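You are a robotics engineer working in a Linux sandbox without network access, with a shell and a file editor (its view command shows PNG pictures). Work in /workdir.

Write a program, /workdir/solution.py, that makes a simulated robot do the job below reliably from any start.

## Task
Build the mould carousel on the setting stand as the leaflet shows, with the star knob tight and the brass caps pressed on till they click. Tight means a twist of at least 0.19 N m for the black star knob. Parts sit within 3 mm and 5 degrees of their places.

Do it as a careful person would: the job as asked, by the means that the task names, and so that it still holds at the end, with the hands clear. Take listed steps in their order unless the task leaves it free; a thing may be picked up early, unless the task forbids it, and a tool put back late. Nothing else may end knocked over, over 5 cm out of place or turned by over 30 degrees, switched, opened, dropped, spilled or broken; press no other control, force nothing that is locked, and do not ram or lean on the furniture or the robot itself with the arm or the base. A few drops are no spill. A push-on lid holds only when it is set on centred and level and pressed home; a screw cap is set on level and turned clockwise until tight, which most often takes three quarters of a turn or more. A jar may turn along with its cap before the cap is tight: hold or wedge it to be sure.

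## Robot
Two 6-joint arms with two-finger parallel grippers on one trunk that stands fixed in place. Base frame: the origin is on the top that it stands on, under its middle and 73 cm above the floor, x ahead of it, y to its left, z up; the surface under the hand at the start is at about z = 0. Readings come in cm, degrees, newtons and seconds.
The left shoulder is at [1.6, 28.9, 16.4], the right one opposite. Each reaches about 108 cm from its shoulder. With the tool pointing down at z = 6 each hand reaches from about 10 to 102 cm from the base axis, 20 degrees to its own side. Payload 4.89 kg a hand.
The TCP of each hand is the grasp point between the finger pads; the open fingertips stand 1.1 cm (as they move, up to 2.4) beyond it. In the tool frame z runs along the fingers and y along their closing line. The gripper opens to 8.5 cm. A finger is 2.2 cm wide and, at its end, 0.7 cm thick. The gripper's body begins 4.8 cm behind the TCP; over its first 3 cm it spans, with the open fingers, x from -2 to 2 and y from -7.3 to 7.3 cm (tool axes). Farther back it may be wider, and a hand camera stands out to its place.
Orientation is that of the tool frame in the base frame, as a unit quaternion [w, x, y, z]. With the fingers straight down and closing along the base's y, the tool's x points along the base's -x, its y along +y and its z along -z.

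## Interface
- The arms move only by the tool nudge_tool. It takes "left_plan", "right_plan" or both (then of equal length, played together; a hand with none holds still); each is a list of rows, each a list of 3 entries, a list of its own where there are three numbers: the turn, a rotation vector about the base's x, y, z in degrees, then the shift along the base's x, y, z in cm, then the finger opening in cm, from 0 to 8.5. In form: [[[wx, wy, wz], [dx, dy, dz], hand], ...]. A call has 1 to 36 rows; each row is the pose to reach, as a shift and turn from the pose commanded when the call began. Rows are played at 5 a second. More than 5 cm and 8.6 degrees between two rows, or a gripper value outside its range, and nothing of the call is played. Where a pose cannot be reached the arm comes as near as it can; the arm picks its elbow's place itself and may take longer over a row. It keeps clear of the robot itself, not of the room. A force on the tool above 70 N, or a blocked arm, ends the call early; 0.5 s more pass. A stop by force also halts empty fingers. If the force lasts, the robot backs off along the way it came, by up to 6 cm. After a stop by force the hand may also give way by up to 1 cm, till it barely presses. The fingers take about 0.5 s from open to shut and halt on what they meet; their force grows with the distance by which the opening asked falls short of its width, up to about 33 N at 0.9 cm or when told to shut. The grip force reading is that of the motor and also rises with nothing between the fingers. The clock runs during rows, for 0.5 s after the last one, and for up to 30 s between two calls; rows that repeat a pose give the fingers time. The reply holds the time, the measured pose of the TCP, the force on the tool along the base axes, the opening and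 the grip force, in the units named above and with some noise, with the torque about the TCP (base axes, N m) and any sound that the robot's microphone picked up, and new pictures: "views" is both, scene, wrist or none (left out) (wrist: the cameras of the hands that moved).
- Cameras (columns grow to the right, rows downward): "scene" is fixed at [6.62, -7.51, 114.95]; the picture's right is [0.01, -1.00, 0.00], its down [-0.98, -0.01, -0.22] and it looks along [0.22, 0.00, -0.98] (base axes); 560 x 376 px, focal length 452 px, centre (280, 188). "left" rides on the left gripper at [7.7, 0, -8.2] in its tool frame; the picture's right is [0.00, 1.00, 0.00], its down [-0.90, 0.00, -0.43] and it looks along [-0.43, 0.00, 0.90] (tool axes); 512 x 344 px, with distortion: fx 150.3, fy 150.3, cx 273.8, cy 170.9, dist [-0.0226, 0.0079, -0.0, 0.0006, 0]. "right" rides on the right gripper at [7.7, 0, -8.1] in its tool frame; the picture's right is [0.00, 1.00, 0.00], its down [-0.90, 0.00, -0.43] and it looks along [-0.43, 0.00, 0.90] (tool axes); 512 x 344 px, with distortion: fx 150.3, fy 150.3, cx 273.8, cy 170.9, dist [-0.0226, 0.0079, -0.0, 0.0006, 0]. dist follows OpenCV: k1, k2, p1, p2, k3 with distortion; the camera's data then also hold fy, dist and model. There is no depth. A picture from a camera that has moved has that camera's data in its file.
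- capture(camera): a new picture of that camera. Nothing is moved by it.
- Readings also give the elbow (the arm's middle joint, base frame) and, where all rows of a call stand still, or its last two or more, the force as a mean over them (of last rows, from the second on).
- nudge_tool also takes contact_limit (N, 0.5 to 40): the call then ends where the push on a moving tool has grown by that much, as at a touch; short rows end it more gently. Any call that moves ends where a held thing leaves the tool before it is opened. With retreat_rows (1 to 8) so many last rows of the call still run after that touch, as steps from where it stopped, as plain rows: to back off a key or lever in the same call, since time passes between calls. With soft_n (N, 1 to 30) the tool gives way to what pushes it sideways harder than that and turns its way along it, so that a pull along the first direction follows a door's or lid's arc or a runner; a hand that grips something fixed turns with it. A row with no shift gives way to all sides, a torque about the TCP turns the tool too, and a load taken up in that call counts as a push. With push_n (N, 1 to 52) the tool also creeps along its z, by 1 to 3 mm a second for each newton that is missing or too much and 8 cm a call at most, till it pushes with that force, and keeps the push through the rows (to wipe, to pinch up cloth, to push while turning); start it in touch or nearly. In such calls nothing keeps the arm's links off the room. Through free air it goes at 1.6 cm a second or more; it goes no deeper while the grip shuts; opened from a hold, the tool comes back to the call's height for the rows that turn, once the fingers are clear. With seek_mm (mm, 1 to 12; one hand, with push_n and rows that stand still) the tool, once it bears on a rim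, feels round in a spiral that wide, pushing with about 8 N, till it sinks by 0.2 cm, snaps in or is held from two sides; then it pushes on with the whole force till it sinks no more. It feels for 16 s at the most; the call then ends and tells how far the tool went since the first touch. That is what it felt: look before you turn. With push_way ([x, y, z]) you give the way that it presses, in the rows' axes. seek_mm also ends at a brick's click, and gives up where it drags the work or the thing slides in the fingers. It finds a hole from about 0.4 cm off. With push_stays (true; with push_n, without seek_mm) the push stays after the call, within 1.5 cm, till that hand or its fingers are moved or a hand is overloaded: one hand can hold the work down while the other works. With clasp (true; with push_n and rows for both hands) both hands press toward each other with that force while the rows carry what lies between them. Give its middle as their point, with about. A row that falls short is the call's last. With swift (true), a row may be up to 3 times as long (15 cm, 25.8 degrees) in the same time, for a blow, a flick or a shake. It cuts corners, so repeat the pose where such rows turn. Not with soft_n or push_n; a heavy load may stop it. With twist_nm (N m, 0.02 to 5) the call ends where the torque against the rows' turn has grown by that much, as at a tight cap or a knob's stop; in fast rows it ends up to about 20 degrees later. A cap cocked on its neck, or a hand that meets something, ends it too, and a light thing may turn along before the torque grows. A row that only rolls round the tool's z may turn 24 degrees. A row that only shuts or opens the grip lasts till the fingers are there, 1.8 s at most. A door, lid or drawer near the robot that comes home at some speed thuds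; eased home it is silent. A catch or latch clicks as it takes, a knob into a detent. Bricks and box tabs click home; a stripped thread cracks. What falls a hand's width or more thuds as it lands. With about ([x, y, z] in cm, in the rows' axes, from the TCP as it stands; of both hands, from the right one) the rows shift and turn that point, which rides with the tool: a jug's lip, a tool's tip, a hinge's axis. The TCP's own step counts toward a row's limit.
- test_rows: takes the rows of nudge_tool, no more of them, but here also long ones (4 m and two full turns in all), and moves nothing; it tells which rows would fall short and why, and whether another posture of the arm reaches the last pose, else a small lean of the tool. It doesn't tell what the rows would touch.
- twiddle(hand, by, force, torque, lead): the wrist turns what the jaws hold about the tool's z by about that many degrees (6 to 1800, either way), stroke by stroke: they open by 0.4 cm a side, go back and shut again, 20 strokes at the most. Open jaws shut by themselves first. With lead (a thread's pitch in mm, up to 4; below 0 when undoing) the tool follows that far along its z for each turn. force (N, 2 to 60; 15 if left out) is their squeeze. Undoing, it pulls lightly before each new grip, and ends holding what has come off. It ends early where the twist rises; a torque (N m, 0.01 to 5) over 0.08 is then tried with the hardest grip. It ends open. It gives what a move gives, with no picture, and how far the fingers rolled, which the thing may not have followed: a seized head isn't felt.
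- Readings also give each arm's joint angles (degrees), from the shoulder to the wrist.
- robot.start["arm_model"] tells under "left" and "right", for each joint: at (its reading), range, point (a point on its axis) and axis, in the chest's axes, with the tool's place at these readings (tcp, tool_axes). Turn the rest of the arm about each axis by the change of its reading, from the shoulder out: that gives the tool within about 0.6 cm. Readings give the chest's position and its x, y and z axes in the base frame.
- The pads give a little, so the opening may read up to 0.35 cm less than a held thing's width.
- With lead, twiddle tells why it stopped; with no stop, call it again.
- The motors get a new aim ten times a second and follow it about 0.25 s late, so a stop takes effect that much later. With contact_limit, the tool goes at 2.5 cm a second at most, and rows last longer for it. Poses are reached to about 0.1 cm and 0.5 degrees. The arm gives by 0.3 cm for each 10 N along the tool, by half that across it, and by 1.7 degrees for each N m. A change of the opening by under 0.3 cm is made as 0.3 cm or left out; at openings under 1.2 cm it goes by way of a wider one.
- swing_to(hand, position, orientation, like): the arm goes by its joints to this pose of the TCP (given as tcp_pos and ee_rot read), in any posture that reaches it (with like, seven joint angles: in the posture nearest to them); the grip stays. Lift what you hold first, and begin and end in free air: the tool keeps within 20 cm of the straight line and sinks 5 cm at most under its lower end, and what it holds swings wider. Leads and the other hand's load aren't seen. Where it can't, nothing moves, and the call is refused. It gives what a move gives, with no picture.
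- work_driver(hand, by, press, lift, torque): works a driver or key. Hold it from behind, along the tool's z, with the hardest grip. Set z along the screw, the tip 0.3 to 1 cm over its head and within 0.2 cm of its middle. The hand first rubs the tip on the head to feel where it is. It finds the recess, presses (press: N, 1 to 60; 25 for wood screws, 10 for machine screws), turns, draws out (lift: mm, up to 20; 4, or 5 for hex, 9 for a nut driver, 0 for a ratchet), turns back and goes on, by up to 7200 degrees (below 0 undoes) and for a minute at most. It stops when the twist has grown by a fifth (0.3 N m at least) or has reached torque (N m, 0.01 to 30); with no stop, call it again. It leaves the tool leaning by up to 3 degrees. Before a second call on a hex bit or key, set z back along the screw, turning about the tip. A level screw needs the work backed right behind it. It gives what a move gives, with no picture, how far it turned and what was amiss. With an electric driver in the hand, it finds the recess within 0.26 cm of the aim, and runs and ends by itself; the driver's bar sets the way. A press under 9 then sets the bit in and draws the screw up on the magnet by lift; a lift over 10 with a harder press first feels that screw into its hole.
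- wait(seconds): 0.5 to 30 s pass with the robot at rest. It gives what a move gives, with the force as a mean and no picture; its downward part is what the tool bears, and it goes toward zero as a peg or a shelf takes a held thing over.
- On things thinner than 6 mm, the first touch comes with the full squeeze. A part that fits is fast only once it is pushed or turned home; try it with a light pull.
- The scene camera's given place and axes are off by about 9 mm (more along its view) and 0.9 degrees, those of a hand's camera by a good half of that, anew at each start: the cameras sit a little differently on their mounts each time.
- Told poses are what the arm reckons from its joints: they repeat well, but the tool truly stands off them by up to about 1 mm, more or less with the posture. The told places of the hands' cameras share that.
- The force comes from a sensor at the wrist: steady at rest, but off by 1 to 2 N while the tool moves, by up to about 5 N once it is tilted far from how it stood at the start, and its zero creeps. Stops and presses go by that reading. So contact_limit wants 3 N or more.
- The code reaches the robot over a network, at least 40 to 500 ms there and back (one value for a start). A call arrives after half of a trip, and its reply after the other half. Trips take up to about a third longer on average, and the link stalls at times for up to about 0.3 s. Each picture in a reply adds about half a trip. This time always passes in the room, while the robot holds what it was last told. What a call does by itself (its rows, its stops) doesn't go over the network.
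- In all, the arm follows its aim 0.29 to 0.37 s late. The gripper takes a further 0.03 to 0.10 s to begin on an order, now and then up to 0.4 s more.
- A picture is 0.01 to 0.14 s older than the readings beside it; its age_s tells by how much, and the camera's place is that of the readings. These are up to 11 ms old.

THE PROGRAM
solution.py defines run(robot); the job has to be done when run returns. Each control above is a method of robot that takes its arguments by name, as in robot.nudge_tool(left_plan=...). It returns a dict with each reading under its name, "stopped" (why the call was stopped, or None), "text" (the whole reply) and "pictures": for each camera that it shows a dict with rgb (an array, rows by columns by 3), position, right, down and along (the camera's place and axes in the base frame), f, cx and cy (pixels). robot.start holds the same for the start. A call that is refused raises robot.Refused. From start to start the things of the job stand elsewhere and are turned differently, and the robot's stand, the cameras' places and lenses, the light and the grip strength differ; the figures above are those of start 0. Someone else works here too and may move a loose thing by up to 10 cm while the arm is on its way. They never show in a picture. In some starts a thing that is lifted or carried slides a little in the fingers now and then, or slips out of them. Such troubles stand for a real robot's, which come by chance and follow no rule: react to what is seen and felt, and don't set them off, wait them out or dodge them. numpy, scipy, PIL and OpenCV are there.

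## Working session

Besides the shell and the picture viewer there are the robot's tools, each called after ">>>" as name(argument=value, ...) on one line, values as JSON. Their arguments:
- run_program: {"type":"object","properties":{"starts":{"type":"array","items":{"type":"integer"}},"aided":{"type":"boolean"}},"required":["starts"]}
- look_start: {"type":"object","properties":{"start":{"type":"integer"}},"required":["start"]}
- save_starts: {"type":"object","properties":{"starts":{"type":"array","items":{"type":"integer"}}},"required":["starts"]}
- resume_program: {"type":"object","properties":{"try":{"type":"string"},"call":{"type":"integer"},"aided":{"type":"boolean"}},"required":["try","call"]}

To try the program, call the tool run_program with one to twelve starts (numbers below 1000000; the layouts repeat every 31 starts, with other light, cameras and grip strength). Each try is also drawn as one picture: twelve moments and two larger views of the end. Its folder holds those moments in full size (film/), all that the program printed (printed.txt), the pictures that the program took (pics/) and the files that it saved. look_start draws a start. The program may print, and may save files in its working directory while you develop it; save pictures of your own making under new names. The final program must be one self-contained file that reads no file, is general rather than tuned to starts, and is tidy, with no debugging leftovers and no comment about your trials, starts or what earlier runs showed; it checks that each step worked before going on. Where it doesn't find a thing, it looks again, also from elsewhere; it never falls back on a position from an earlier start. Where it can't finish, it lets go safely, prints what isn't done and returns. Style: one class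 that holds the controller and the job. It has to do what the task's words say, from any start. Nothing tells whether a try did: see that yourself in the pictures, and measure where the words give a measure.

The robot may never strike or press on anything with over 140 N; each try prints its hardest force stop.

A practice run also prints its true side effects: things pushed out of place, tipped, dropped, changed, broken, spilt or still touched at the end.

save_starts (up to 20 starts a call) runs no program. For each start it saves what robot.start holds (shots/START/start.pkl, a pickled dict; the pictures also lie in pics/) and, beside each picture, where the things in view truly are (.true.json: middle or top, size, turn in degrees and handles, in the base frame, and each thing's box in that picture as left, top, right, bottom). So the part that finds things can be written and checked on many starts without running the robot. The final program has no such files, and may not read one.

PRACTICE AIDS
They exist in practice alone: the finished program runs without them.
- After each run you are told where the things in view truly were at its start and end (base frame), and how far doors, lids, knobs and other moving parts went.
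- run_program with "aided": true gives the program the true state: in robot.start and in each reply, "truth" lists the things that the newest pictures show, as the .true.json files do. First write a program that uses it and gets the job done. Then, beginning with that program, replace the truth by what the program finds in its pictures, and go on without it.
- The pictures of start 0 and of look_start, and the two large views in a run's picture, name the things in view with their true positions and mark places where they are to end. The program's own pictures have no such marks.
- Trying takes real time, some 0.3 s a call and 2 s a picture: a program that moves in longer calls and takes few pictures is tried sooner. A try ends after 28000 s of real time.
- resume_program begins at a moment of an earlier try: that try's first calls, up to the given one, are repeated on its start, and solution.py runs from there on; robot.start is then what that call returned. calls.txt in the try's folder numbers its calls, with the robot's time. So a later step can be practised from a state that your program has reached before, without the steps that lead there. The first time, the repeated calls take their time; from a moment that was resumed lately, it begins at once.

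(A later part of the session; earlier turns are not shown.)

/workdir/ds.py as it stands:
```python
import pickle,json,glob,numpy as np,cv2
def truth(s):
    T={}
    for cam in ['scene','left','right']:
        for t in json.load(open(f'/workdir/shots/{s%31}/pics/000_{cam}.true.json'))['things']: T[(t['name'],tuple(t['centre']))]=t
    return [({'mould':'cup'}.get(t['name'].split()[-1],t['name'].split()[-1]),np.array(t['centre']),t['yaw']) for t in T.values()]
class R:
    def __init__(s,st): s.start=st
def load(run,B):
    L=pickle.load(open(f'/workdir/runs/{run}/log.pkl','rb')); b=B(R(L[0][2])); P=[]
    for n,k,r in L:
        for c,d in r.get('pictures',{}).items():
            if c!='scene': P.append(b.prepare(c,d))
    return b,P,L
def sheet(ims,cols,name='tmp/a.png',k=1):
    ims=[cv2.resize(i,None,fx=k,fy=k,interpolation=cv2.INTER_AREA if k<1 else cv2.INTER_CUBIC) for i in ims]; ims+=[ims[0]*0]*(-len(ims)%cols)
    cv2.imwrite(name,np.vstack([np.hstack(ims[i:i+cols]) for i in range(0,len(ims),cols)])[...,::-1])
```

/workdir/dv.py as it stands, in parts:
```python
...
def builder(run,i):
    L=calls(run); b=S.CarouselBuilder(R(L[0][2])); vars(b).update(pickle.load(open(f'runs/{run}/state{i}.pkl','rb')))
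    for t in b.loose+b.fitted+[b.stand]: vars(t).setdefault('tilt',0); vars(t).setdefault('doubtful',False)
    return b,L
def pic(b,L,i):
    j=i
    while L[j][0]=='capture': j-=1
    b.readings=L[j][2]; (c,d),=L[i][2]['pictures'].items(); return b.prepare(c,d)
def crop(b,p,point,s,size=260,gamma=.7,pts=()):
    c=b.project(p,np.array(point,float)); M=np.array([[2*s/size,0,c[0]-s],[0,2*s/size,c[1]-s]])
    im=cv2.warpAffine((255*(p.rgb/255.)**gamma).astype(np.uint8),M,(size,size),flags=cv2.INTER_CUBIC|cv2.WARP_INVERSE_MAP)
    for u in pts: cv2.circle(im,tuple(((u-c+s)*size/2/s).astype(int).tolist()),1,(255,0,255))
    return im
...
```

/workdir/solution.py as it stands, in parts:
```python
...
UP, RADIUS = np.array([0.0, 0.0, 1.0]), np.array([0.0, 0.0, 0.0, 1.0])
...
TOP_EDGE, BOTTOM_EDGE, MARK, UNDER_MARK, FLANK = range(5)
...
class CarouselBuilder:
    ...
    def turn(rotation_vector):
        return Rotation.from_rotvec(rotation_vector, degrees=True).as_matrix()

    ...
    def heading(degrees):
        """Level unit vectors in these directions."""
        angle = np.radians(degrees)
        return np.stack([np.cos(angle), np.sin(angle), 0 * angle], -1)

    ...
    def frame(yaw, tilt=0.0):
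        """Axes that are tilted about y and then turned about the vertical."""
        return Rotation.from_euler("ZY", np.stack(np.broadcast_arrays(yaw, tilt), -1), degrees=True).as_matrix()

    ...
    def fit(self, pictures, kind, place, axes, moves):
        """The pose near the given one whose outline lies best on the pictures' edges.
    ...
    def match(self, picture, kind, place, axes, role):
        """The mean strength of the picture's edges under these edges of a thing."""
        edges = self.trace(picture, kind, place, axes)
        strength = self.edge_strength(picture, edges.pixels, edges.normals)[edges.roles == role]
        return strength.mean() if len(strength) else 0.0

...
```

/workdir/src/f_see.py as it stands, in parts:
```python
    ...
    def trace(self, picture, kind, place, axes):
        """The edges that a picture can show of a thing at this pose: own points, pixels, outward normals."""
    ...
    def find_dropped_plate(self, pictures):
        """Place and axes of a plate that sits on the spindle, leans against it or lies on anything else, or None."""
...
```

```bash
cd /workdir && cat dv.py && cat t_pl2.py && python3 lg.py 051_start1 n | cut -c1-200 | tail -40
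```

```text
# helpers: builder with state from a run, pictures by call number
from ds import *
import solution as S
from types import SimpleNamespace as NS
np.set_printoptions(precision=2,suppress=True,linewidth=200)
def calls(run): return [x for x in pickle.load(open(f'runs/{run}/log.pkl','rb')) if x[0] not in('note','step')]
def builder(run,i):
    L=calls(run); b=S.CarouselBuilder(R(L[0][2])); vars(b).update(pickle.load(open(f'runs/{run}/state{i}.pkl','rb')))
    for t in b.loose+b.fitted+[b.stand]: vars(t).setdefault('tilt',0); vars(t).setdefault('doubtful',False)
    return b,L
def pic(b,L,i):
    j=i
    while L[j][0]=='capture': j-=1
    b.readings=L[j][2]; (c,d),=L[i][2]['pictures'].items(); return b.prepare(c,d)
def crop(b,p,point,s,size=260,gamma=.7,pts=()):
    c=b.project(p,np.array(point,float)); M=np.array([[2*s/size,0,c[0]-s],[0,2*s/size,c[1]-s]])
    im=cv2.warpAffine((255*(p.rgb/255.)**gamma).astype(np.uint8),M,(size,size),flags=cv2.INTER_CUBIC|cv2.WARP_INVERSE_MAP)
    for u in pts: cv2.circle(im,tuple(((u-c+s)*size/2/s).astype(int).tolist()),1,(255,0,255))
    return im
def tests(self,picture,thing):
    kind, part, place, axes = thing.kind, S.PARTS[thing.kind], thing.place, self.frame(thing.yaw, thing.tilt)
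    edges = self.trace(picture, kind, place, axes)
    pixels, normals = edges.pixels[edges.silhouette], edges.normals[edges.silhouette]
    if not len(pixels): return 'unseen'
    colour = self.coloured(picture, kind)
    band = max(2.8, 0.3 * picture.focal[0] / np.linalg.norm(place - self.camera_pose(picture)[0]))
    face, around = self.project(picture, self.face(thing)), pixels + band * normals
    bright = picture.tone.mean(2)
    shade = np.log(np.median(self.sample(bright, pixels - 1.5 * normals)) / np.median(self.sample(bright, pixels + 2 * band * normals)))
    middle = self.project(picture, place + part.height * S.UP + 0.1 * self.heading(S.FIFTHS))
    hole = np.log(np.median(self.sample(bright, face)) / self.sample(bright, middle).mean())
    d=dict(share=edges.share,face=self.sample(colour, face).mean(),inner=self.sample(colour, pixels - 1.5 * normals).mean(),table=self.sample(picture.table, around).mean(),carr=self.sample(colour, around).mean(),edge=np.median(self.edge_strength(picture, pixels, normals)),shade=shade,hole=hole,g=np.median(self.sample(picture.green,face)),b=np.median(self.sample(picture.blue,face)),lev=np.median(self.sample(picture.rgb[...,1],face)))
    if kind=='knob' and not thing.tilt: d['lobed']=self.match(picture, kind, place, axes, S.TOP_EDGE) - self.match(picture, kind, place, self.frame(thing.yaw + 30), S.TOP_EDGE)
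    return ' '.join(f'{k}={v:.2f}' for k,v in d.items())
def show(b,p,t,s=45):
    e=b.trace(p,t.kind,t.place,b.frame(t.yaw,t.tilt)); return crop(b,p,t.place+S.UP*.5,s,pts=e.pixels[::2])
from dv import *
import time
ims=[]
for run,idx in (('050_start146',[107,109,111]),('050_start148',[140,142,144]),('050_start1',[122,124,126]),('050_start12',[106,108,110])):
    b,L=builder(run,1); b.loose=[t for t in b.loose if t.kind!='plate']
    P=[pic(b,L,i) for i in idx]
    t=time.time(); r=b.find_dropped_plate(P)
    if r is None: print(run,idx,None); continue
    place,axes=r
    sc=[[b.match(p,'plate',place,axes,r) for r in (S.TOP_EDGE,S.MARK,S.FLANK)] for p in P]
    print(run,idx,place-b.stand.place,axes[:,2],np.degrees(np.arccos(axes[2,2])).round(1),round(b.yaw_of(axes))%72,np.mean(sc,0),round(time.time()-t,1))
  s 0 ('collar', None) 37
  n slip collar -0.11 [0.1  0.   2.38] -0.08
  n down [-0.07 -0.05  7.91]
  n down [-0.03 -0.02  2.31]
  n seen collar right
  s 1 ('plate', None) 68
106 285s r nudg 14 {} [ 43.72 -13.65   7.48] [-0.2 -0.3  0.4] [0.03 0.01 0.  ] 1.25  5 : the held thing left the tool
  n SETBACK stopped in row 5 (right hand): the held thing left the tool; the commanded pose is now the measured one
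  n examined cap [43.61 -6.82  1.4 ] -0.0 180 3 3 [2.06 1.84 2.83]
  n examined cap [35.01 21.09  1.3 ] 139.48 90 3 3 [1.19 2.15 1.05]
  n STAGED plate [ 0.05  0.12 15.64]
  n SETBACK staged drop
172 479s r nudg 26 {} [36.51 -6.98 12.39] [ 3.5 -2.6 -0.4] [ 0.23  0.03 -0.19] 5.32 stops so far: 1, the hardest at 74 N  6 : the force on the tool passed its limit at 74 N (the readings are from afte
  n SETBACK no loose plate is to be seen
  n plate [46.57 -3.24  2.36] [ 0.24 -0.04  0.97]
  n slip plate -0.02 [0.   0.   4.19] -0.04
  n down [0.01 0.03 1.43]
  n down [-0.    0.03  1.43]
  n seek [0.   0.03 1.42]
  n seek [-0.02  0.03  1.39]
  n index [35.76 -0.92  6.37]
  n index [35.78 -0.94  6.39]
  n index [35.76 -0.94  5.72]
  n index [35.79 -0.95  5.32]
  n seek [-0.07  0.04  0.28]
  n index [35.74 -0.88  5.27]
  n index [35.71 -0.95  5.27]
  n index [35.75 -0.87  5.28]
  n index [35.73 -0.93  5.27]
  n slip plate 0.29 [0.   0.   4.19] -0.04
  n down [-0.01  0.08  6.86]
  n down [-0.01  0.03  1.13]
  n seek [0.02 0.05 1.09]
  n index [35.79 -0.9   6.08]
  n index [35.8 -0.9  6.1]
  n index [35.78 -0.92  5.53]
  n index [35.81 -0.94  5.01]
  n seen plate right
  s 2 ('sleeve', None) 276
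```

```bash
cd /workdir && cat src/f_see.py
```

```text
    # ------------------------------------------------------------------ outlines

    @classmethod
    @cache
    def outline(cls, kind):
        """Points, tangents (anticlockwise from above) and roles of a thing's edges, in its own frame."""
        def loop(radius, z, role, count, centre=np.zeros(3), dip=0.0):
            angles = np.arange(count) * 360 / count + np.array([[0], [0.01]])
            radii = radius - dip * (1 + np.cos(np.radians(6 * angles))) / 2
            here, onward = centre + z * UP + radii[..., None] * cls.heading(angles)
            return here, onward - here, np.full(count, role)

        def polygon(corners, role, count):
            shares = np.linspace(0.04, 0.96, count)[:, None]
            sides = list(zip(corners, np.roll(corners, -1, 0)))
            return (np.vstack([a + shares * (b - a) for a, b in sides]),
                    np.repeat([b - a for a, b in sides], count, 0), np.full(4 * count, role))

        part = PARTS.get(kind)
        if kind == "leaflet":
            slope = np.radians(LEAFLET_SLOPE)
            rise = LEAFLET_LENGTH * np.array([np.cos(slope), 0, np.sin(slope)])
            half = np.array([0, LEAFLET_WIDTH / 2, 0])
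            loops = [polygon(np.array([half, -half, rise - half, rise + half]), MARK, 30)]
        elif kind == "stand":
            corners = part.foot * cls.heading(np.arange(45, 360, 90.0))
            loops = [polygon(corners + part.height * UP, TOP_EDGE, 14), polygon(corners, BOTTOM_EDGE, 7),
                     loop(DISC_RADIUS, DISC_TOP, MARK, 48)]
        elif kind == "plate":
            loops = [loop(part.top, part.height, TOP_EDGE, 72), loop(part.foot, 0, BOTTOM_EDGE, 24),
                     loop(0.95, HUB_HEIGHT, MARK, 16)]
            loops += [loop(0.33, part.height, MARK, 16, INDEX_CIRCLE * cls.heading(a)) for a in FIFTHS + 36]
        elif kind == "knob":
            loops = [loop(part.top, KNOB_RIM, TOP_EDGE, 72, dip=KNOB_DIP),
                     loop(part.foot, KNOB_UNDERSIDE, BOTTOM_EDGE, 72, dip=KNOB_DIP),
                     loop(KNOB_HUB, 0, BOTTOM_EDGE, 36), loop(STUD_RADIUS, 0, UNDER_MARK, 12)]
        else:
            loops = [loop(part.top, CAP_RIM if kind == "cap" else part.height, TOP_EDGE, 48),
                     loop(part.foot - 0.06, 0.08, BOTTOM_EDGE, 32), loop(part.bore or CAP_SOCKET, 0, UNDER_MARK, 20)]
            if part.bore:
                loops.append(loop(part.bore, part.height, MARK, 24 if part.bore > 0.5 else 12))
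        points, tangents, roles = (np.concatenate(column) for column in zip(*loops))
        return points, tangents / np.linalg.norm(tangents, axis=1, keepdims=True), roles

    def flanks(self, foot, radius, flare, heights, eye):
        """Points and tangents of the two lines that bound an upright cone or rod, as seen from eye."""
        x, y, z = eye - foot
        cosine = (radius - flare * z) / max(np.hypot(x, y), 1e-6)
        sides = [-1, 1] if abs(cosine) < 1 else []
        angles = np.arctan2(y, x) + np.repeat(sides, len(heights)) * np.arccos(np.clip(cosine, -1, 1))
        outward = self.heading(np.degrees(angles))
        tangents = UP - flare * outward
        return foot + radius * outward + np.tile(heights, len(sides))[:, None] * tangents, tangents

    def visible_edges(self, kind, eye):
        """Points, tangents, roles and silhouette flags of the edges that face an eye, in the thing's own frame."""
        if kind == "carousel":
            pieces = [self.visible_edges("plate", eye)]
            for thing in self.fitted:
                if thing.pin is not None:
                    offset = (PIN_CIRCLE * self.heading(FIFTHS[thing.pin])
                              + (PARTS[thing.kind].seat - PARTS["plate"].seat) * UP)
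                    points, *rest = self.visible_edges(thing.kind, eye - offset)
                    pieces.append((points + offset, *rest))
            return [np.concatenate(column) for column in zip(*pieces)]
        part = PARTS.get(kind)
        flare = (part.foot - part.top) / part.height if kind == "cup" else 0.0
        points, tangents, roles = self.outline(kind)
        side = ((np.cross(tangents, UP) + flare * UP) * (eye - points)).sum(1) > 0
        face = (eye[2] > points[:, 2]) == np.isin(roles, (TOP_EDGE, MARK))
        rim = np.isin(roles, (TOP_EDGE, BOTTOM_EDGE))
        shown = face | (side & rim) | (kind == "leaflet")
        pieces = [(points[shown], tangents[shown], roles[shown], (rim & (face != side))[shown])]
        rods = []
        if kind == "plate":
            rods = [(foot, PIN_RADIUS, np.arange(0.8, 5, 0.6)) for foot in PIN_CIRCLE * self.heading(FIFTHS)]
        elif kind in ("sleeve", "cup", "cap"):
            rods = [(np.zeros(3), part.foot, np.arange(0.25, part.height - 0.2, 0.3))]
        elif kind == "knob":
            rods = [(np.zeros(3), KNOB_HUB, np.arange(0.15, KNOB_UNDERSIDE, 0.15)),
                    (np.zeros(3), part.foot - 0.05, np.arange(KNOB_UNDERSIDE + 0.15, KNOB_RIM, 0.2))]
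        for foot, radius, heights in rods:
            points, tangents = self.flanks(foot, radius, flare, heights, eye)
            pieces.append((points, tangents, np.full(len(points), FLANK), np.full(len(points), kind != "plate")))
        points, *rest = (np.concatenate(column) for column in zip(*pieces))
        shown = np.ones(len(points), bool)
        if kind == "knob" and eye[2] > KNOB_RIM:
            under = np.maximum(KNOB_UNDERSIDE - points[:, 2:], 0) / (eye[2] - points[:, 2:])
            shown = (under[:, 0] == 0) | (np.hypot(*(points + under * (eye - points)).T[:2]) > part.foot)
        return [column[shown] for column in (points, *rest)]

    def trace(self, picture, kind, place, axes):
        """The edges that a picture can show of a thing at this pose: own points, pixels, outward normals."""
        own, tangents, roles, silhouette = self.visible_edges(kind, (self.camera_pose(picture)[0] - place) @ axes)
        points = place + own @ axes.T
        pixels = self.project(picture, points)
        along = self.project(picture, points + 0.01 * tangents @ axes.T) - pixels
        normals = along[:, ::-1] * [-1, 1] / (np.linalg.norm(along, axis=1, keepdims=True) + 1e-9)
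        normals *= np.sign((normals * (pixels - self.project(picture, points.mean(0)))).sum(1, keepdims=True))
        shown = self.sample(picture.clear, pixels) > 0.5
        return SimpleNamespace(own=own[shown], pixels=pixels[shown], normals=normals[shown],
                               silhouette=silhouette[shown], roles=roles[shown], share=shown.mean())

    def edge_strength(self, picture, pixels, normals, reach=0.7):
        """How sharply the colour changes across these edge points, from 0 to 1."""
        inner, outer = (self.sample(picture.tone, pixels + side * reach * normals) for side in (-1, 1))
        step = np.linalg.norm(inner - outer, axis=-1)
        return step / (step + 2.0)

    def fit(self, pictures, kind, place, axes, moves):
        """The pose near the given one whose outline lies best on the pictures' edges.

        Each row of moves is a shift and a turn: the largest change that is tried in that way.
        """
        moves = np.array(moves, float)
        ticks = {1: 21, 2: 11, 3: 9, 5: 5}[len(moves)]
        grid = np.stack(np.meshgrid(*[np.linspace(-1, 1, ticks)] * len(moves)), -1).reshape(-1, len(moves))
        for _ in range(9):
            changes = grid @ moves
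            places, frames = place + changes[:, :3], self.turn(changes[:, 3:]) @ axes
            score, widest = -1e-6 * np.abs(grid).sum(1), 0.0
            for picture in pictures:
                edges = self.trace(picture, kind, place, axes)
                if len(edges.own) < 8:
                    continue
                pixels = self.project(picture, places[:, None] + edges.own @ frames.transpose(0, 2, 1))
                across = np.abs(((pixels - edges.pixels) * edges.normals).sum(-1))
                stride = np.median(across.max(0)) / (ticks - 1)
                score += self.edge_strength(picture, pixels, edges.normals, np.clip(stride, 0.7, 6)).sum(1)
                widest = max(widest, stride)
            place, axes = places[score.argmax()], frames[score.argmax()]
            if widest < 0.04:
                break
            moves *= 2.8 / (ticks - 1)
        return place, axes

    def fit_resting(self, pictures, kind, place, yaw, span, swing=0.0, tilt=0):
        """Place and yaw of a thing at this tilt, searched within span and swing."""
        axes = self.frame(yaw, tilt)
        lever = PARTS[kind].height / 2 * axes[:, 2] if tilt else np.zeros(3)
        moves = [[span, 0, 0, 0, 0, 0], [0, span, 0, 0, 0, 0]]
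        if swing:
            moves.append([*np.cross(lever, np.radians(swing) * UP), 0, 0, swing])
        place, axes = self.fit(pictures, kind, place, axes, moves)
        return place, self.yaw_of(axes)

    @staticmethod
    def coloured(picture, kind):
        low_green, high_green, low_blue, high_blue = PARTS[kind].colour
        return ((picture.green > low_green) & (picture.green < high_green)
                & (picture.blue > low_blue) & (picture.blue < high_blue))

    def face(self, thing):
        """Points on a thing's top face, or within its body when it has fallen."""
        part = PARTS[thing.kind]
        own = (part.height * (0.7 if thing.tilt else 1) * UP
               + (part.top + part.bore) / 2 * self.heading(np.arange(0, 360, 20.0)))
        return thing.place + own @ self.frame(thing.yaw, thing.tilt).T

    def looks_like(self, picture, thing, expected, lost=False):
        """Whether the picture shows this thing; an expected one, or a lost one by the stand, may be hemmed in."""
        kind, part, place, axes = thing.kind, PARTS[thing.kind], thing.place, self.frame(thing.yaw, thing.tilt)
        by_stand = (expected or lost) and np.hypot(*(place - self.stand.place)[:2]) < PARTS["plate"].foot + 1.5
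        edges = self.trace(picture, kind, place, axes)
        if edges.share < (0.6 if expected else 0.8):
            return False
        pixels, normals = edges.pixels[edges.silhouette], edges.normals[edges.silhouette]
        colour = self.coloured(picture, kind)
        band = max(2.8, 0.3 * picture.focal[0] / np.linalg.norm(place - self.camera_pose(picture)[0]))
        face, around = self.project(picture, self.face(thing)), pixels + band * normals
        bright = picture.tone.mean(2)
        if expected:
            colour |= picture.rgb.max(2) > GLARE
        if kind == "knob" or (expected and thing.tilt):
            colour |= bright < (0.86 if expected else 0.75) * np.median(self.sample(bright, around))
        if not (self.sample(colour, face).mean() > (0.5 if expected else 0.7)
                and self.sample(colour, pixels - 1.5 * normals).mean() > (0.35 if expected else 0.5)
                and (by_stand or self.sample(picture.table, around).mean() > (0.25 if expected else 0.55))
                and self.sample(colour, around).mean() < (0.6 if expected else 0.3)
                and np.median(self.edge_strength(picture, pixels, normals)) > 0.17):
            return False
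        shade = np.log(np.median(self.sample(bright, pixels - 1.5 * normals))
                       / np.median(self.sample(bright, pixels + 2 * band * normals)))
        if thing.tilt:
            return kind != "knob" or shade < -0.08
        middle = self.project(picture, place + part.height * UP + 0.1 * self.heading(FIFTHS))
        hole = np.log(np.median(self.sample(bright, face)) / self.sample(bright, middle).mean())
        if kind == "knob":
            lobed = self.match(picture, kind, place, axes, TOP_EDGE) - self.match(
                picture, kind, place, self.frame(thing.yaw + 30), TOP_EDGE)
            return shade < -0.08 and (expected or hole < 0.08) and lobed > 0.075
        if part.bore:
            dark = hole > 0.04 or kind == "collar" or self.sample(colour, middle).mean() < 0.6
            return dark and self.match(picture, kind, place, axes, MARK) > 0.2
        return {"plate": shade > 0.05, "stand": shade < 0.05}.get(kind, True)

    def likeness(self, pictures, thing):
        """How well a thing's outline, the table just outside it and a cap's dark socket agree with the pictures."""
        total, axes = 0.0, self.frame(thing.yaw, thing.tilt)
        for picture in pictures:
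            edges = self.trace(picture, thing.kind, thing.place, axes)
            if edges.silhouette.any():
                pixels, normals = edges.pixels[edges.silhouette], edges.normals[edges.silhouette]
                outside, inside = (self.sample(picture.table, pixels + side * normals).mean() for side in (2, -2))
                total += self.edge_strength(picture, edges.pixels, edges.normals).mean() + 0.3 * (outside - inside)
            sight = thing.place - self.camera_pose(picture)[0]
            if thing.kind == "cap" and edges.share > 0.8 and sight @ axes[:, 2] > 0.12 * np.linalg.norm(sight):
                rings = thing.place + np.multiply.outer([0.2, 0.75], self.heading(np.arange(0, 360, 30.0))) @ axes.T
                socket, face = self.sample(picture.tone.mean(2), self.project(picture, rings))
                total += np.clip(np.log(np.median(face) / np.quantile(socket, 0.25)) - 0.03, -0.1, 0.2)
        return total

    def match(self, picture, kind, place, axes, role):
        """The mean strength of the picture's edges under these edges of a thing."""
        edges = self.trace(picture, kind, place, axes)
        strength = self.edge_strength(picture, edges.pixels, edges.normals)[edges.roles == role]
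        return strength.mean() if len(strength) else 0.0

    def spot(self, picture, kinds, lost=()):
        """The things of these kinds that the picture shows; lost kinds may have fallen over or lie on the plate."""
        lens = self.camera_pose(picture)[0]
        reach = min(1.2 * lens[2] + 10, 50)
        found = []

        def worth_a_look(kind, spot):
            return (np.linalg.norm(spot[:2] - lens[:2]) < reach - 4 and not self.hidden(picture, spot, kind)
                    and all(one.kind != kind or np.linalg.norm(self.middle(one) - spot) > 2 for one in found))

        for kind in kinds:
            for thing in self.loose:
                if thing.kind == kind and thing.votes > 1 and worth_a_look(kind, self.middle(thing)):
                    seen = self.settle([picture], kind, self.middle(thing), thing.tilt, [thing.yaw])
                    if self.looks_like(picture, seen, np.linalg.norm(seen.place - thing.place) < 0.6):
                        found.append(seen)
            spots = self.patches(picture, kind, 0.0, reach)
            if kind in lost:
                spots = self.by_the_stand(picture, kind, spots, reach)
            for spot in spots:
                if worth_a_look(kind, spot):
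                    part = PARTS[kind]
                    parallax = (part.foot - 0.65 * part.height) * (lens - spot) * [1, 1, 0] / (lens - spot)[2]
                    fits = [self.settle([picture], kind, spot + parallax * (0 < tilt < 180), tilt)
                            for tilt in [0, *(FALLEN.get(kind, ()) if kind in lost else ())]]
                    fits = [seen for seen in fits if self.looks_like(picture, seen, False, kind in lost)]
                    found += sorted(fits, key=lambda seen: -self.likeness([picture], seen))[:1]
        for seen in found:
            seen.picture, seen.distance = picture, np.linalg.norm(seen.place - lens)
        return found

    def patches(self, picture, kind, level, reach):
        """The spots at this level over which the picture shows a patch of this part's colour and size."""
        part, lens, cell = PARTS[kind], self.camera_pose(picture)[0], 0.25
        xs = np.arange(max(lens[0] - reach, -8), min(lens[0] + reach, self.back_wall + 3), cell)
        ys = np.arange(max(lens[1] - reach, self.side_wall - 3), lens[1] + reach, cell)
        ground = np.stack(np.broadcast_arrays(xs[:, None], ys, level), -1)
        colour = self.sample(self.coloured(picture, kind) & picture.clear,
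                             self.project(picture, ground + 0.65 * part.height * UP))
        radius = part.top + 0.7 if kind == "stand" else (part.foot + part.top) / 2
        half = int((radius + 1.2) / cell)
        away = cell * np.hypot(*np.mgrid[-half:half + 1, -half:half + 1])
        body = (away < 0.9 * radius) & (away > max(part.bore if part.height < 2 else 0, radius - 2.5))
        around = (away > radius + 0.4) & (away < radius + 1.2)
        response = cv2.filter2D(colour, -1, body / body.sum() - around / around.sum(), borderType=cv2.BORDER_CONSTANT)
        return ground[(response == ndimage.maximum_filter(response, 15)) & (response > 0.4)]

    def by_the_stand(self, picture, kind, spots, reach):
        """Adds the patches on the stand's foot, and on its disc or the fitted plate, to those on the table."""
        part = PARTS[kind]
        level, radius = (PARTS["ring"].seat, PARTS["plate"].foot) if self.plate() else (DISC_TOP, DISC_RADIUS)
        low, high = (self.patches(picture, kind, height, reach) for height in (PARTS["stand"].height, level))
        spots = np.vstack([spots[self.foot_distance(spots) > 0], low[self.foot_distance(low) <= 0],
                           high[np.hypot(*(high - self.stand.place).T[:2]) < radius]])
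        gaps = [self.post_distance(spots + 0.6 * part.height * UP, *post) for post in self.posts(self.loose)]
        return spots[np.min(gaps, 0) > 0.3 * min(part.foot, part.height)]

    def settle(self, pictures, kind, spot, tilt=0, yaws=range(0, 360, 40)):
        """The thing of this kind and tilt that fits the pictures best, with its middle about over spot."""
        lying, fits = 0 < tilt < 180, []
        for yaw in yaws if lying else [0.0]:
            place = self.foot_for(kind, spot, yaw, tilt)
            span = 0.5 + 0.15 * PARTS[kind].height + 0.6 * (kind == "stand")
            swing = 22 if lying else {"knob": 30, "stand": 45}.get(kind, 0)
            if kind == "plate":
                place = self.fit_resting(pictures, kind, place, yaw, 1.5)[0]
                yaw = self.yaw_of(self.fit(pictures, kind, place, np.eye(3), [[0, 0, 0, 0, 0, 36]])[1])
                span, swing = 0.2, 3
            place, yaw = self.fit_resting(pictures, kind, place, yaw, span, swing, tilt)
            fits.append(SimpleNamespace(kind=kind, place=place, yaw=yaw, tilt=tilt))
        return max(fits, key=lambda seen: self.likeness(pictures, seen)) if lying else fits[0]

    def find_dropped_plate(self, pictures):
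        """Place and axes of a plate that sits on the spindle, leans against it or lies on anything else, or None."""
        def strength(pose):
            return np.mean([self.match(picture, "plate", *pose, role)
                            for picture in pictures for role in (TOP_EDGE, MARK, FLANK)])

        def refined(pose, moves):
            place, axes = self.fit(pictures, "plate", *pose, moves)
            return self.fit(pictures, "plate", place, axes, [[0, 0, 0, *36 * axes[:, 2]]])

        spindle, free, ways = self.stand.place, np.diag([1, 1, 1, 7, 7, 0])[:5], self.heading(np.arange(0, 360, 11.25))
        starts = [(spindle + z * UP, np.eye(3)) for z in (PARTS["plate"].seat, INDEX_TOP, SPINDLE_TOP)]
        starts += [(spindle + 7.4 * UP + 5.5 * np.cross(way, UP), self.turn(53 * way)) for way in ways]
        starts += [(spot + (0.8 if lean.any() else -0.8) * UP, self.turn(lean))
                   for picture in pictures for level in (1.5, 5.0) for spot in self.patches(picture, "plate", level, 45)
                   if self.room_distance(spot) > 4 for lean in [0 * UP, *14 * ways[::4]]]
        poses = sorted((refined(start, 2.5 * free[:2]) for start in starts), key=strength)
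        place, axes = max((refined(refined(pose, free), 0.4 * free) for pose in poses[-3:]), key=strength)
        face = place + (8 * ways + PARTS["plate"].height * UP) @ axes.T
        bare = np.mean([self.sample(picture.table, self.project(picture, face)) for picture in pictures])
        pinned = strength((place, axes)) > 1.5 * strength((place, axes @ self.frame(36)))
        return (place, axes) if pinned and bare < 0.08 else None

    def hidden(self, picture, place, kind):
        """Whether the leaflet or the carousel is between the camera and this place."""
        lens = self.camera_pose(picture)[0]
        sight = np.linspace(place + PARTS[kind].height * UP, lens, 100)
        if self.leaflet is not None and (self.room_distance(sight) < 0).any():
            return True
        if self.stand is None:
            return False
        return any((self.post_distance(sight, *post) < 0).any() for post in self.posts(self.loose) if post[2] > 1)
```

```bash
cd /workdir && python3 lg.py 051_start1 a 140:176 | cut -c1-170
```

```text
140 380s r nudg 31 {'contact_limit': 5} [20.47 19.53  4.21] [-0.5  0.   0.8] [ 0.01 -0.04 -0.01] 5.6 
141 382s r nudg 2 {} [20.45 19.52  4.21] [-1.7 -0.7  2.4] [-0.3   0.25  0.  ] 4.07 
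143 384s r nudg 6 {} [20.42 19.43 12.76] [-0.3  0.1 -6.5] [-0.02 -0.03 -0.04] 4.07 
144 389s r nudg 14 {} [35.84 -0.86 19.86] [0.  0.4 0.9] [-0.06  0.02 -0.01] 5.56 
145 390s r nudg 2 {} [35.84 -0.85 19.85] [-0.4  0.5  0.8] [-0.06 -0.03 -0.01] 2.67 
  n STAGED plate [ 0.05  0.12 15.64]
  n SETBACK staged drop
146 392s r nudg 2 {} [35.84 -0.85 19.85] [-0.5 -0.1  0.7] [ 0.02 -0.05 -0.01] 5.28 
147 394s r nudg 3 {} [35.84 -0.86 23.04] [ 0.3 -0.2  0.1] [ 0.03  0.05 -0.02] 5.28 
148 398s r nudg 20 {} [35.86 -0.86 22.99] [0.  0.5 0. ] [-0.06  0.01 -0.02] 5.28 
149 401s r nudg 6 {} [35.78 -0.85 22.98] [-0.1 -0.1  0.5] [ 0.01  0.01 -0.02] 5.28 
151 405s r nudg 17 {} [35.76 -0.87 23.01] [-0.2  0.3  0.2] [-0.04 -0.01 -0.02] 5.28 
153 410s r nudg 17 {} [35.77 -0.94 22.97] [-0.1  0.   0.4] [ 0.01  0.01 -0.02] 5.28 
155 437s r nudg 8 {} [35.88 -0.9  21.09] [ 0.2 -0.2  0.6] [0.03 0.04 0.  ] 5.28 
157 443s r nudg 17 {} [35.79 -0.88 20.94] [0.  0.2 0.4] [-0.02  0.01 -0.01] 5.28 
159 450s r nudg 20 {} [35.81 -0.87 21.02] [ 0.  -0.1  0.2] [ 0.02  0.02 -0.02] 5.28 
160 453s r nudg 12 {} [35.78 -0.88 20.98] [-0.4 -0.2  0.3] [ 0.04 -0.03  0.  ] 5.28 
162 457s r nudg 9 {} [31.98  6.25 21.01] [ 0.1 -0.7  0.5] [ 0.11  0.02 -0.01] 5.28 
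164 461s r nudg 8 {} [ 31.95 -17.73  21.01] [0.  0.  0.3] [ 0.02  0.03 -0.01] 5.28 
166 466s r nudg 12 {} [49.16 12.44  9.95] [-0.3 -0.3  0.8] [ 0.05 -0.02  0.  ] 5.28 
168 470s r nudg 9 {} [30.87 17.28 10.02] [-0.2 -0.2  0.7] [ 0.04 -0.01 -0.02] 5.28 
170 475s r nudg 16 {} [49.15 -5.92 10.03] [-0.4  0.1  0.1] [ 0.   -0.04  0.  ] 5.28 
172 479s r nudg 26 {} [36.51 -6.98 12.39] [ 3.5 -2.6 -0.4] [ 0.23  0.03 -0.19] 5.32 stops so far: 1, the hardest at 74 N  6 : the force on the tool passed its limit at 74
173 482s r nudg 9 {} [ 40.69 -19.26  10.08] [0.  0.5 0.2] [-0.06  0.03 -0.01] 5.28 stops so far: 1, the hardest at 74 N
175 488s r nudg 20 {} [ 13.51 -28.62  68.46] [ 0.4 -0.4  0.1] [ 0.1   0.06 -0.02] 5.28 stops so far: 1, the hardest at 74 N
176 493s l nudg 24 {} [ 22.31 -14.44  10.01] [0.2 0.3 0.1] [-0.03  0.03  0.02] 8.53 stops so far: 1, the hardest at 74 N
```

```bash
cd /workdir && cat > t_pl4.py <<'EOF'
from dv import *
import time
b,L=builder('051_start1',1); b.loose=[t for t in b.loose if t.kind!='plate']
P=[pic(b,L,i) for i in (150,152,154)]
im=np.hstack([crop(b,p,b.stand.place+5*S.UP,130,size=420) for p in P])
cv2.imwrite('tmp/a.png',im[...,::-1])
t=time.time(); print(b.find_dropped_plate(P), time.time()-t)
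EOF
python3 t_pl4.py
```

```text
None 22.306884050369263
```

View /workdir/tmp/a.png

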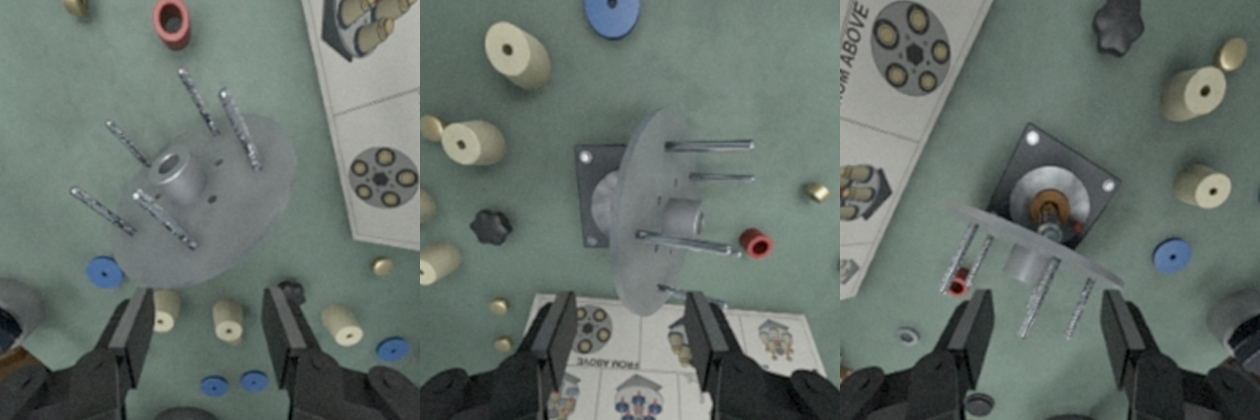

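```bash
cd /workdir && cat > t_pl4.py <<'EOF'
from dv import *
import time
from solution import *
b,L=builder('051_start1',1); b.loose=[t for t in b.loose if t.kind!='plate']
pictures=P=[pic(b,L,i) for i in (150,152,154)]
self=b
def strength(pose):
    return np.mean([self.match(picture, "plate", *pose, role) for picture in pictures for role in (TOP_EDGE, MARK, FLANK)])
def refined(pose, moves):
    place, axes = self.fit(pictures, "plate", *pose, moves)
    return self.fit(pictures, "plate", place, axes, [[0, 0, 0, *36 * axes[:, 2]]])
spindle, free, ways = self.stand.place, np.diag([1, 1, 1, 7, 7, 0])[:5], self.heading(np.arange(0, 360, 11.25))
for tilt,z,out in ((53,7.4,5.5),(60,8.4,3.4),(66,9,2.6),(72,9.3,2)):
    starts=[(spindle + z * UP + out * np.cross(way, UP), self.turn(tilt * way)) for way in ways]
    poses = sorted((refined(start, 2.5 * free[:2]) for start in starts), key=strength)
    place, axes = max((refined(refined(pose, free), 0.4 * free) for pose in poses[-3:]), key=strength)
    print(tilt, [round(strength(p),3) for p in poses[-3:]], place-spindle, np.degrees(np.arccos(axes[2,2])), strength((place,axes)), strength((place, axes @ self.frame(36))))
EOF
python3 t_pl4.py
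```

```text
53 [np.float32(0.158), np.float32(0.162), np.float32(0.167)] [-0.84  3.73  6.75] 45.944648207135174 0.19835465 0.12820202
60 [np.float32(0.159), np.float32(0.16), np.float32(0.169)] [-0.04 -0.58  8.69] 70.87196471570735 0.1764757 0.15582988
66 [np.float32(0.164), np.float32(0.167), np.float32(0.173)] [0.01 2.78 9.89] 70.17839819502012 0.20153917 0.15919907
72 [np.float32(0.162), np.float64(0.169), np.float32(0.173)] [2.92 5.32 9.17] 69.44983274639321 0.17991671297285292 0.11302617440621059
```

```bash
cd /workdir && cat >> t_pl4.py <<'EOF'
print('---')
best=[]
for tilt in (58,64,70,76):
  for out in (3,4.5,6):
    z=9.33*np.sin(np.radians(tilt))+.3
    starts=[(spindle + z * UP + out * np.cross(way, UP), self.turn(tilt * way)) for way in ways if np.cross(way,UP)[0]>0 and np.cross(way,UP)[1]>-.3]
    poses = sorted((refined(start, 2.5 * free[:2]) for start in starts), key=strength)
    place, axes = max((refined(refined(pose, free), 0.4 * free) for pose in poses[-3:]), key=strength)
    print(tilt,out, [round(float(strength(p)),3) for p in poses[-3:]], place-spindle, axes[:,2], np.degrees(np.arccos(axes[2,2])).round(1), strength((place,axes)), strength((place, axes @ self.frame(36))))
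    best.append((strength((place,axes)),place,axes))
_,place,axes=max(best,key=lambda x:x[0])
im=np.hstack([crop(b,p,b.stand.place+5*S.UP,130,size=420,pts=b.trace(p,'plate',place,axes).pixels) for p in P])
cv2.imwrite('tmp/a.png',im[...,::-1])
EOF
sed -i 's/^for tilt,z,out in .*/for tilt,z,out in ():/' t_pl4.py; time python3 t_pl4.py
```

```text
---
58 3 [0.159, 0.159, 0.169] [2.7  3.33 8.04] [-0.02  0.89  0.46] 62.9 0.1832125 0.12334605
58 4.5 [0.158, 0.158, 0.237] [-0.19  3.19  8.25] [-0.04  0.88  0.47] 61.8 0.2787203 0.15955997
58 6 [0.156, 0.188, 0.236] [-0.21  3.18  8.27] [-0.03  0.88  0.47] 61.9 0.27743194 0.15908073
64 3 [0.168, 0.169, 0.176] [-0.68  2.66  8.81] [ 0.87 -0.23  0.44] 63.6 0.17811577 0.14466278
64 4.5 [0.155, 0.156, 0.176] [-0.42  0.29 10.84] [ 0.9  -0.19  0.38] 67.4 0.17237312 0.15438226
64 6 [0.156, 0.158, 0.164] [1.18 3.27 6.59] [0.62 0.66 0.43] 64.6 0.16689686 0.11190706
70 3 [0.164, 0.165, 0.178] [-0.63  2.61  9.09] [ 0.89 -0.21  0.41] 65.7 0.17962556 0.13896245
70 4.5 [0.146, 0.165, 0.178] [2.75 5.19 8.63] [0.01 0.95 0.31] 71.6 0.17107401291529337 0.10930613097217348
70 6 [0.146, 0.165, 0.178] [2.75 5.19 8.63] [0.01 0.95 0.31] 71.6 0.17107401291529337 0.10930613097217348
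76 3 [0.142, 0.146, 0.157] [-1.42  2.59  9.44] [ 0.97 -0.2   0.15] 81.6 0.17208235048585468 0.15330193605687883
76 4.5 [0.14, 0.141, 0.146] [2.69 4.79 8.57] [0.04 0.98 0.2 ] 78.5 0.15786750117937723 0.1043164688679907
76 6 [0.137, 0.146, 0.147] [2.69 4.79 8.57] [0.04 0.98 0.2 ] 78.5 0.15786750117937723 0.1043164688679907
real	2m39.623s
user	2m39.615s
sys	0m7.805s
```

View /workdir/tmp/a.png

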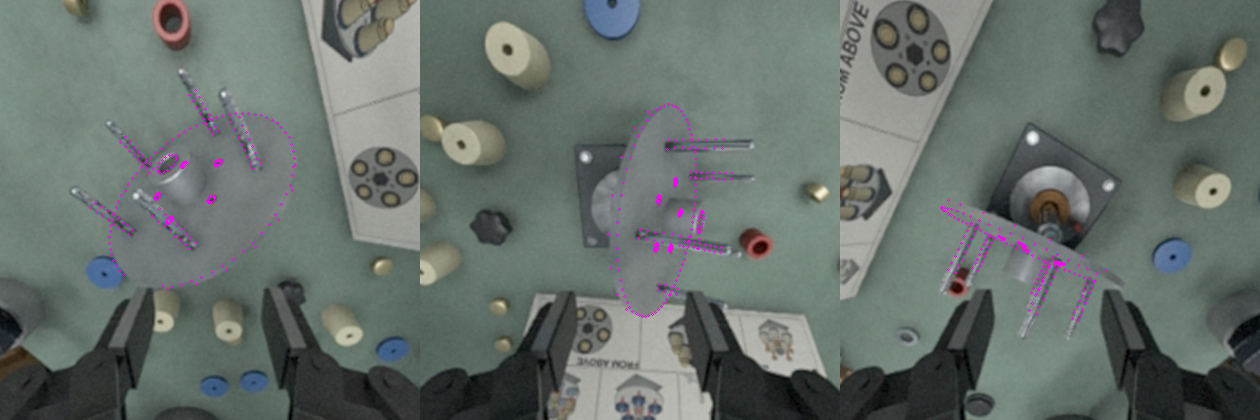

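```bash
cd /workdir && for r in 051_start3 051_start12 051_start146 051_start148; do ls runs | grep -q "^$r$" && python3 lg.py $r n | grep -E "plate \[|STAGED" ; done; ls runs | grep -E "^05[01]"; python3 lg.py 051_start3 a | grep -B1 -A12 STAGED | cut -c1-110
```

```text
  n STAGED plate [-1.61  3.65 15.8 ]
  n plate [33.47  2.94  7.5 ] [-0.16  0.78  0.61]
  n STAGED plate [-0.32  7.47 15.88]
  n plate [33.67 13.45  0.98] [-0.09  0.04  1.  ]
  n STAGED plate [ 2.04  5.51 16.6 ]
  n plate [39.87 11.69  2.02] [0.07 0.21 0.98]
  n STAGED plate [-0.73  2.21 15.72]
  n plate [ 27.12 -29.44   2.23] [-0.16 -0.18  0.97]
050_start1
050_start12
050_start14
050_start146
050_start148
050_start154
050_start17
050_start3
050_start5
050_start8
051_start1
051_start12
051_start146
051_start148
051_start3
93 268s r nudg 2 {} [34.14  2.62 20.07] [-0.2  0.1 -0.6] [ 0.04 -0.04 -0.01] 2.77 stops so far: 1, the hardest
  n STAGED plate [-1.61  3.65 15.8 ]
  n SETBACK staged drop
94 270s r nudg 2 {} [34.14  2.63 20.07] [ 0.   0.1 -0.7] [ 0.03 -0.02 -0.02] 5.24 stops so far: 1, the hardest
95 272s r nudg 3 {} [34.12  2.59 23.03] [ 0.1 -0.6 -0.6] [ 0.15 -0.01 -0.02] 5.24 stops so far: 1, the hardest
96 276s r nudg 20 {} [34.14  2.71 22.99] [ 0.1 -1.  -0.5] [ 0.18 -0.01 -0.02] 5.24 stops so far: 1, the hardes
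97 278s r nudg 1 {} [34.12  2.61 22.99] [ 0.2 -0.4  0. ] [ 0.11  0.   -0.02] 5.24 stops so far: 1, the hardest
99 283s r nudg 17 {} [34.07  2.63 22.97] [ 0.  -0.4 -0.3] [ 0.1  -0.02 -0.04] 5.24 stops so far: 1, the hardes
101 288s r nudg 17 {} [34.07  2.63 23.01] [ 0.4 -0.5 -0.4] [ 0.11  0.05 -0.01] 5.24 stops so far: 1, the harde
103 320s r nudg 20 {} [33.71  2.87 22.96] [ 0.  -0.5 -0.6] [ 0.13 -0.02 -0.02] 5.24 stops so far: 1, the harde
104 324s r nudg 12 {} [33.47  2.8  23.01] [-0.1 -0.8  0.3] [ 0.17 -0.01 -0.02] 5.24 stops so far: 1, the harde
106 329s r nudg 17 {} [33.38  2.89 23.01] [-0.2 -0.4  0.2] [ 0.11 -0.05  0.  ] 5.24 stops so far: 1, the harde
108 334s r nudg 17 {} [33.47  2.9  23.02] [ 0.  -0.8 -0.2] [ 0.15 -0.03  0.01] 5.24 stops so far: 1, the harde
  n plate [33.47  2.94  7.5 ] [-0.16  0.78  0.61]
```

```bash
cd /workdir && cat > t_pl5.py <<'EOF'
from dv import *
import time,sys
from solution import *
for run,idx in (('051_start1',(150,152,154)),('051_start3',(98,100,102))):
    b,L=builder(run,1); b.loose=[t for t in b.loose if t.kind!='plate']
    pictures=P=[pic(b,L,i) for i in idx]
    self=b
    def strength(pose):
        return np.mean([self.match(picture, "plate", *pose, role) for picture in pictures for role in (TOP_EDGE, MARK, FLANK)])
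    def refined(pose, moves):
        place, axes = self.fit(pictures, "plate", *pose, moves)
        return self.fit(pictures, "plate", place, axes, [[0, 0, 0, *36 * axes[:, 2]]])
    spindle, free, ways = self.stand.place, np.diag([1, 1, 1, 7, 7, 0])[:5], self.heading(np.arange(0, 360, 11.25))
    for tilt in (50,55,60,64):
      for span in (1.2,2.5):
        th=np.radians(tilt); z=9.33*np.sin(th); out=.4+13.15/np.tan(th)-9.33*np.cos(th)
        t=time.time()
        starts=[(spindle + z * UP + out * np.cross(way, UP), self.turn(tilt * way)) for way in ways]
        poses = sorted((refined(start, span * free[:2]) for start in starts), key=strength)
        t=time.time()-t
        place, axes = max((refined(refined(pose, free), 0.4 * free) for pose in poses[-3:]), key=strength)
        print(run,tilt,span,round(out,1), [round(float(strength(p)),3) for p in poses[-3:]], place-spindle, np.degrees(np.arccos(axes[2,2])).round(1), round(float(strength((place,axes))),3), round(t,1))
EOF
time python3 t_pl5.py
```

```text
051_start1 50 1.2 5.4 [0.158, 0.162, 0.188] [-0.04  3.31  8.05] 57.8 0.25 2.3
051_start1 50 2.5 5.4 [0.158, 0.164, 0.164] [2.15 2.73 5.61] 62.6 0.186 2.6
051_start1 55 1.2 4.3 [0.166, 0.169, 0.19] [-0.14  3.39  8.18] 57.0 0.245 2.3
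051_start1 55 2.5 4.3 [0.161, 0.163, 0.165] [0.99 2.61 6.01] 55.1 0.175 2.4
051_start1 60 1.2 3.3 [0.167, 0.169, 0.19] [-0.18  3.19  8.24] 61.7 0.281 2.3
051_start1 60 2.5 3.3 [0.167, 0.167, 0.191] [-0.1   1.59  7.35] 68.8 0.261 2.5
051_start1 64 1.2 2.7 [0.177, 0.179, 0.188] [-0.07  3.28  8.07] 58.4 0.263 2.1
051_start1 64 2.5 2.7 [0.171, 0.175, 0.176] [-0.86  1.4   6.14] 69.2 0.191 2.6
051_start3 50 1.2 5.4 [0.196, 0.229, 0.248] [-2.23  3.88  7.44] 55.2 0.275 2.2
051_start3 50 2.5 5.4 [0.202, 0.229, 0.249] [-2.25  3.9   7.49] 55.2 0.274 2.5
051_start3 55 1.2 4.3 [0.193, 0.234, 0.25] [-2.25  3.89  7.49] 55.3 0.273 2.1
051_start3 55 2.5 4.3 [0.198, 0.232, 0.251] [-2.22  3.87  7.45] 55.3 0.275 3.0
051_start3 60 1.2 3.3 [0.196, 0.214, 0.23] [-2.27  3.9   7.49] 55.1 0.273 2.4
051_start3 60 2.5 3.3 [0.196, 0.215, 0.222] [-2.26  3.89  7.48] 55.1 0.271 2.9
051_start3 64 1.2 2.7 [0.191, 0.202, 0.21] [-2.24  3.96  7.51] 52.5 0.262 2.4
051_start3 64 2.5 2.7 [0.191, 0.206, 0.21] [-2.22  3.88  7.46] 55.3 0.276 2.8
real	4m58.019s
user	4m54.987s
sys	0m10.735s
```

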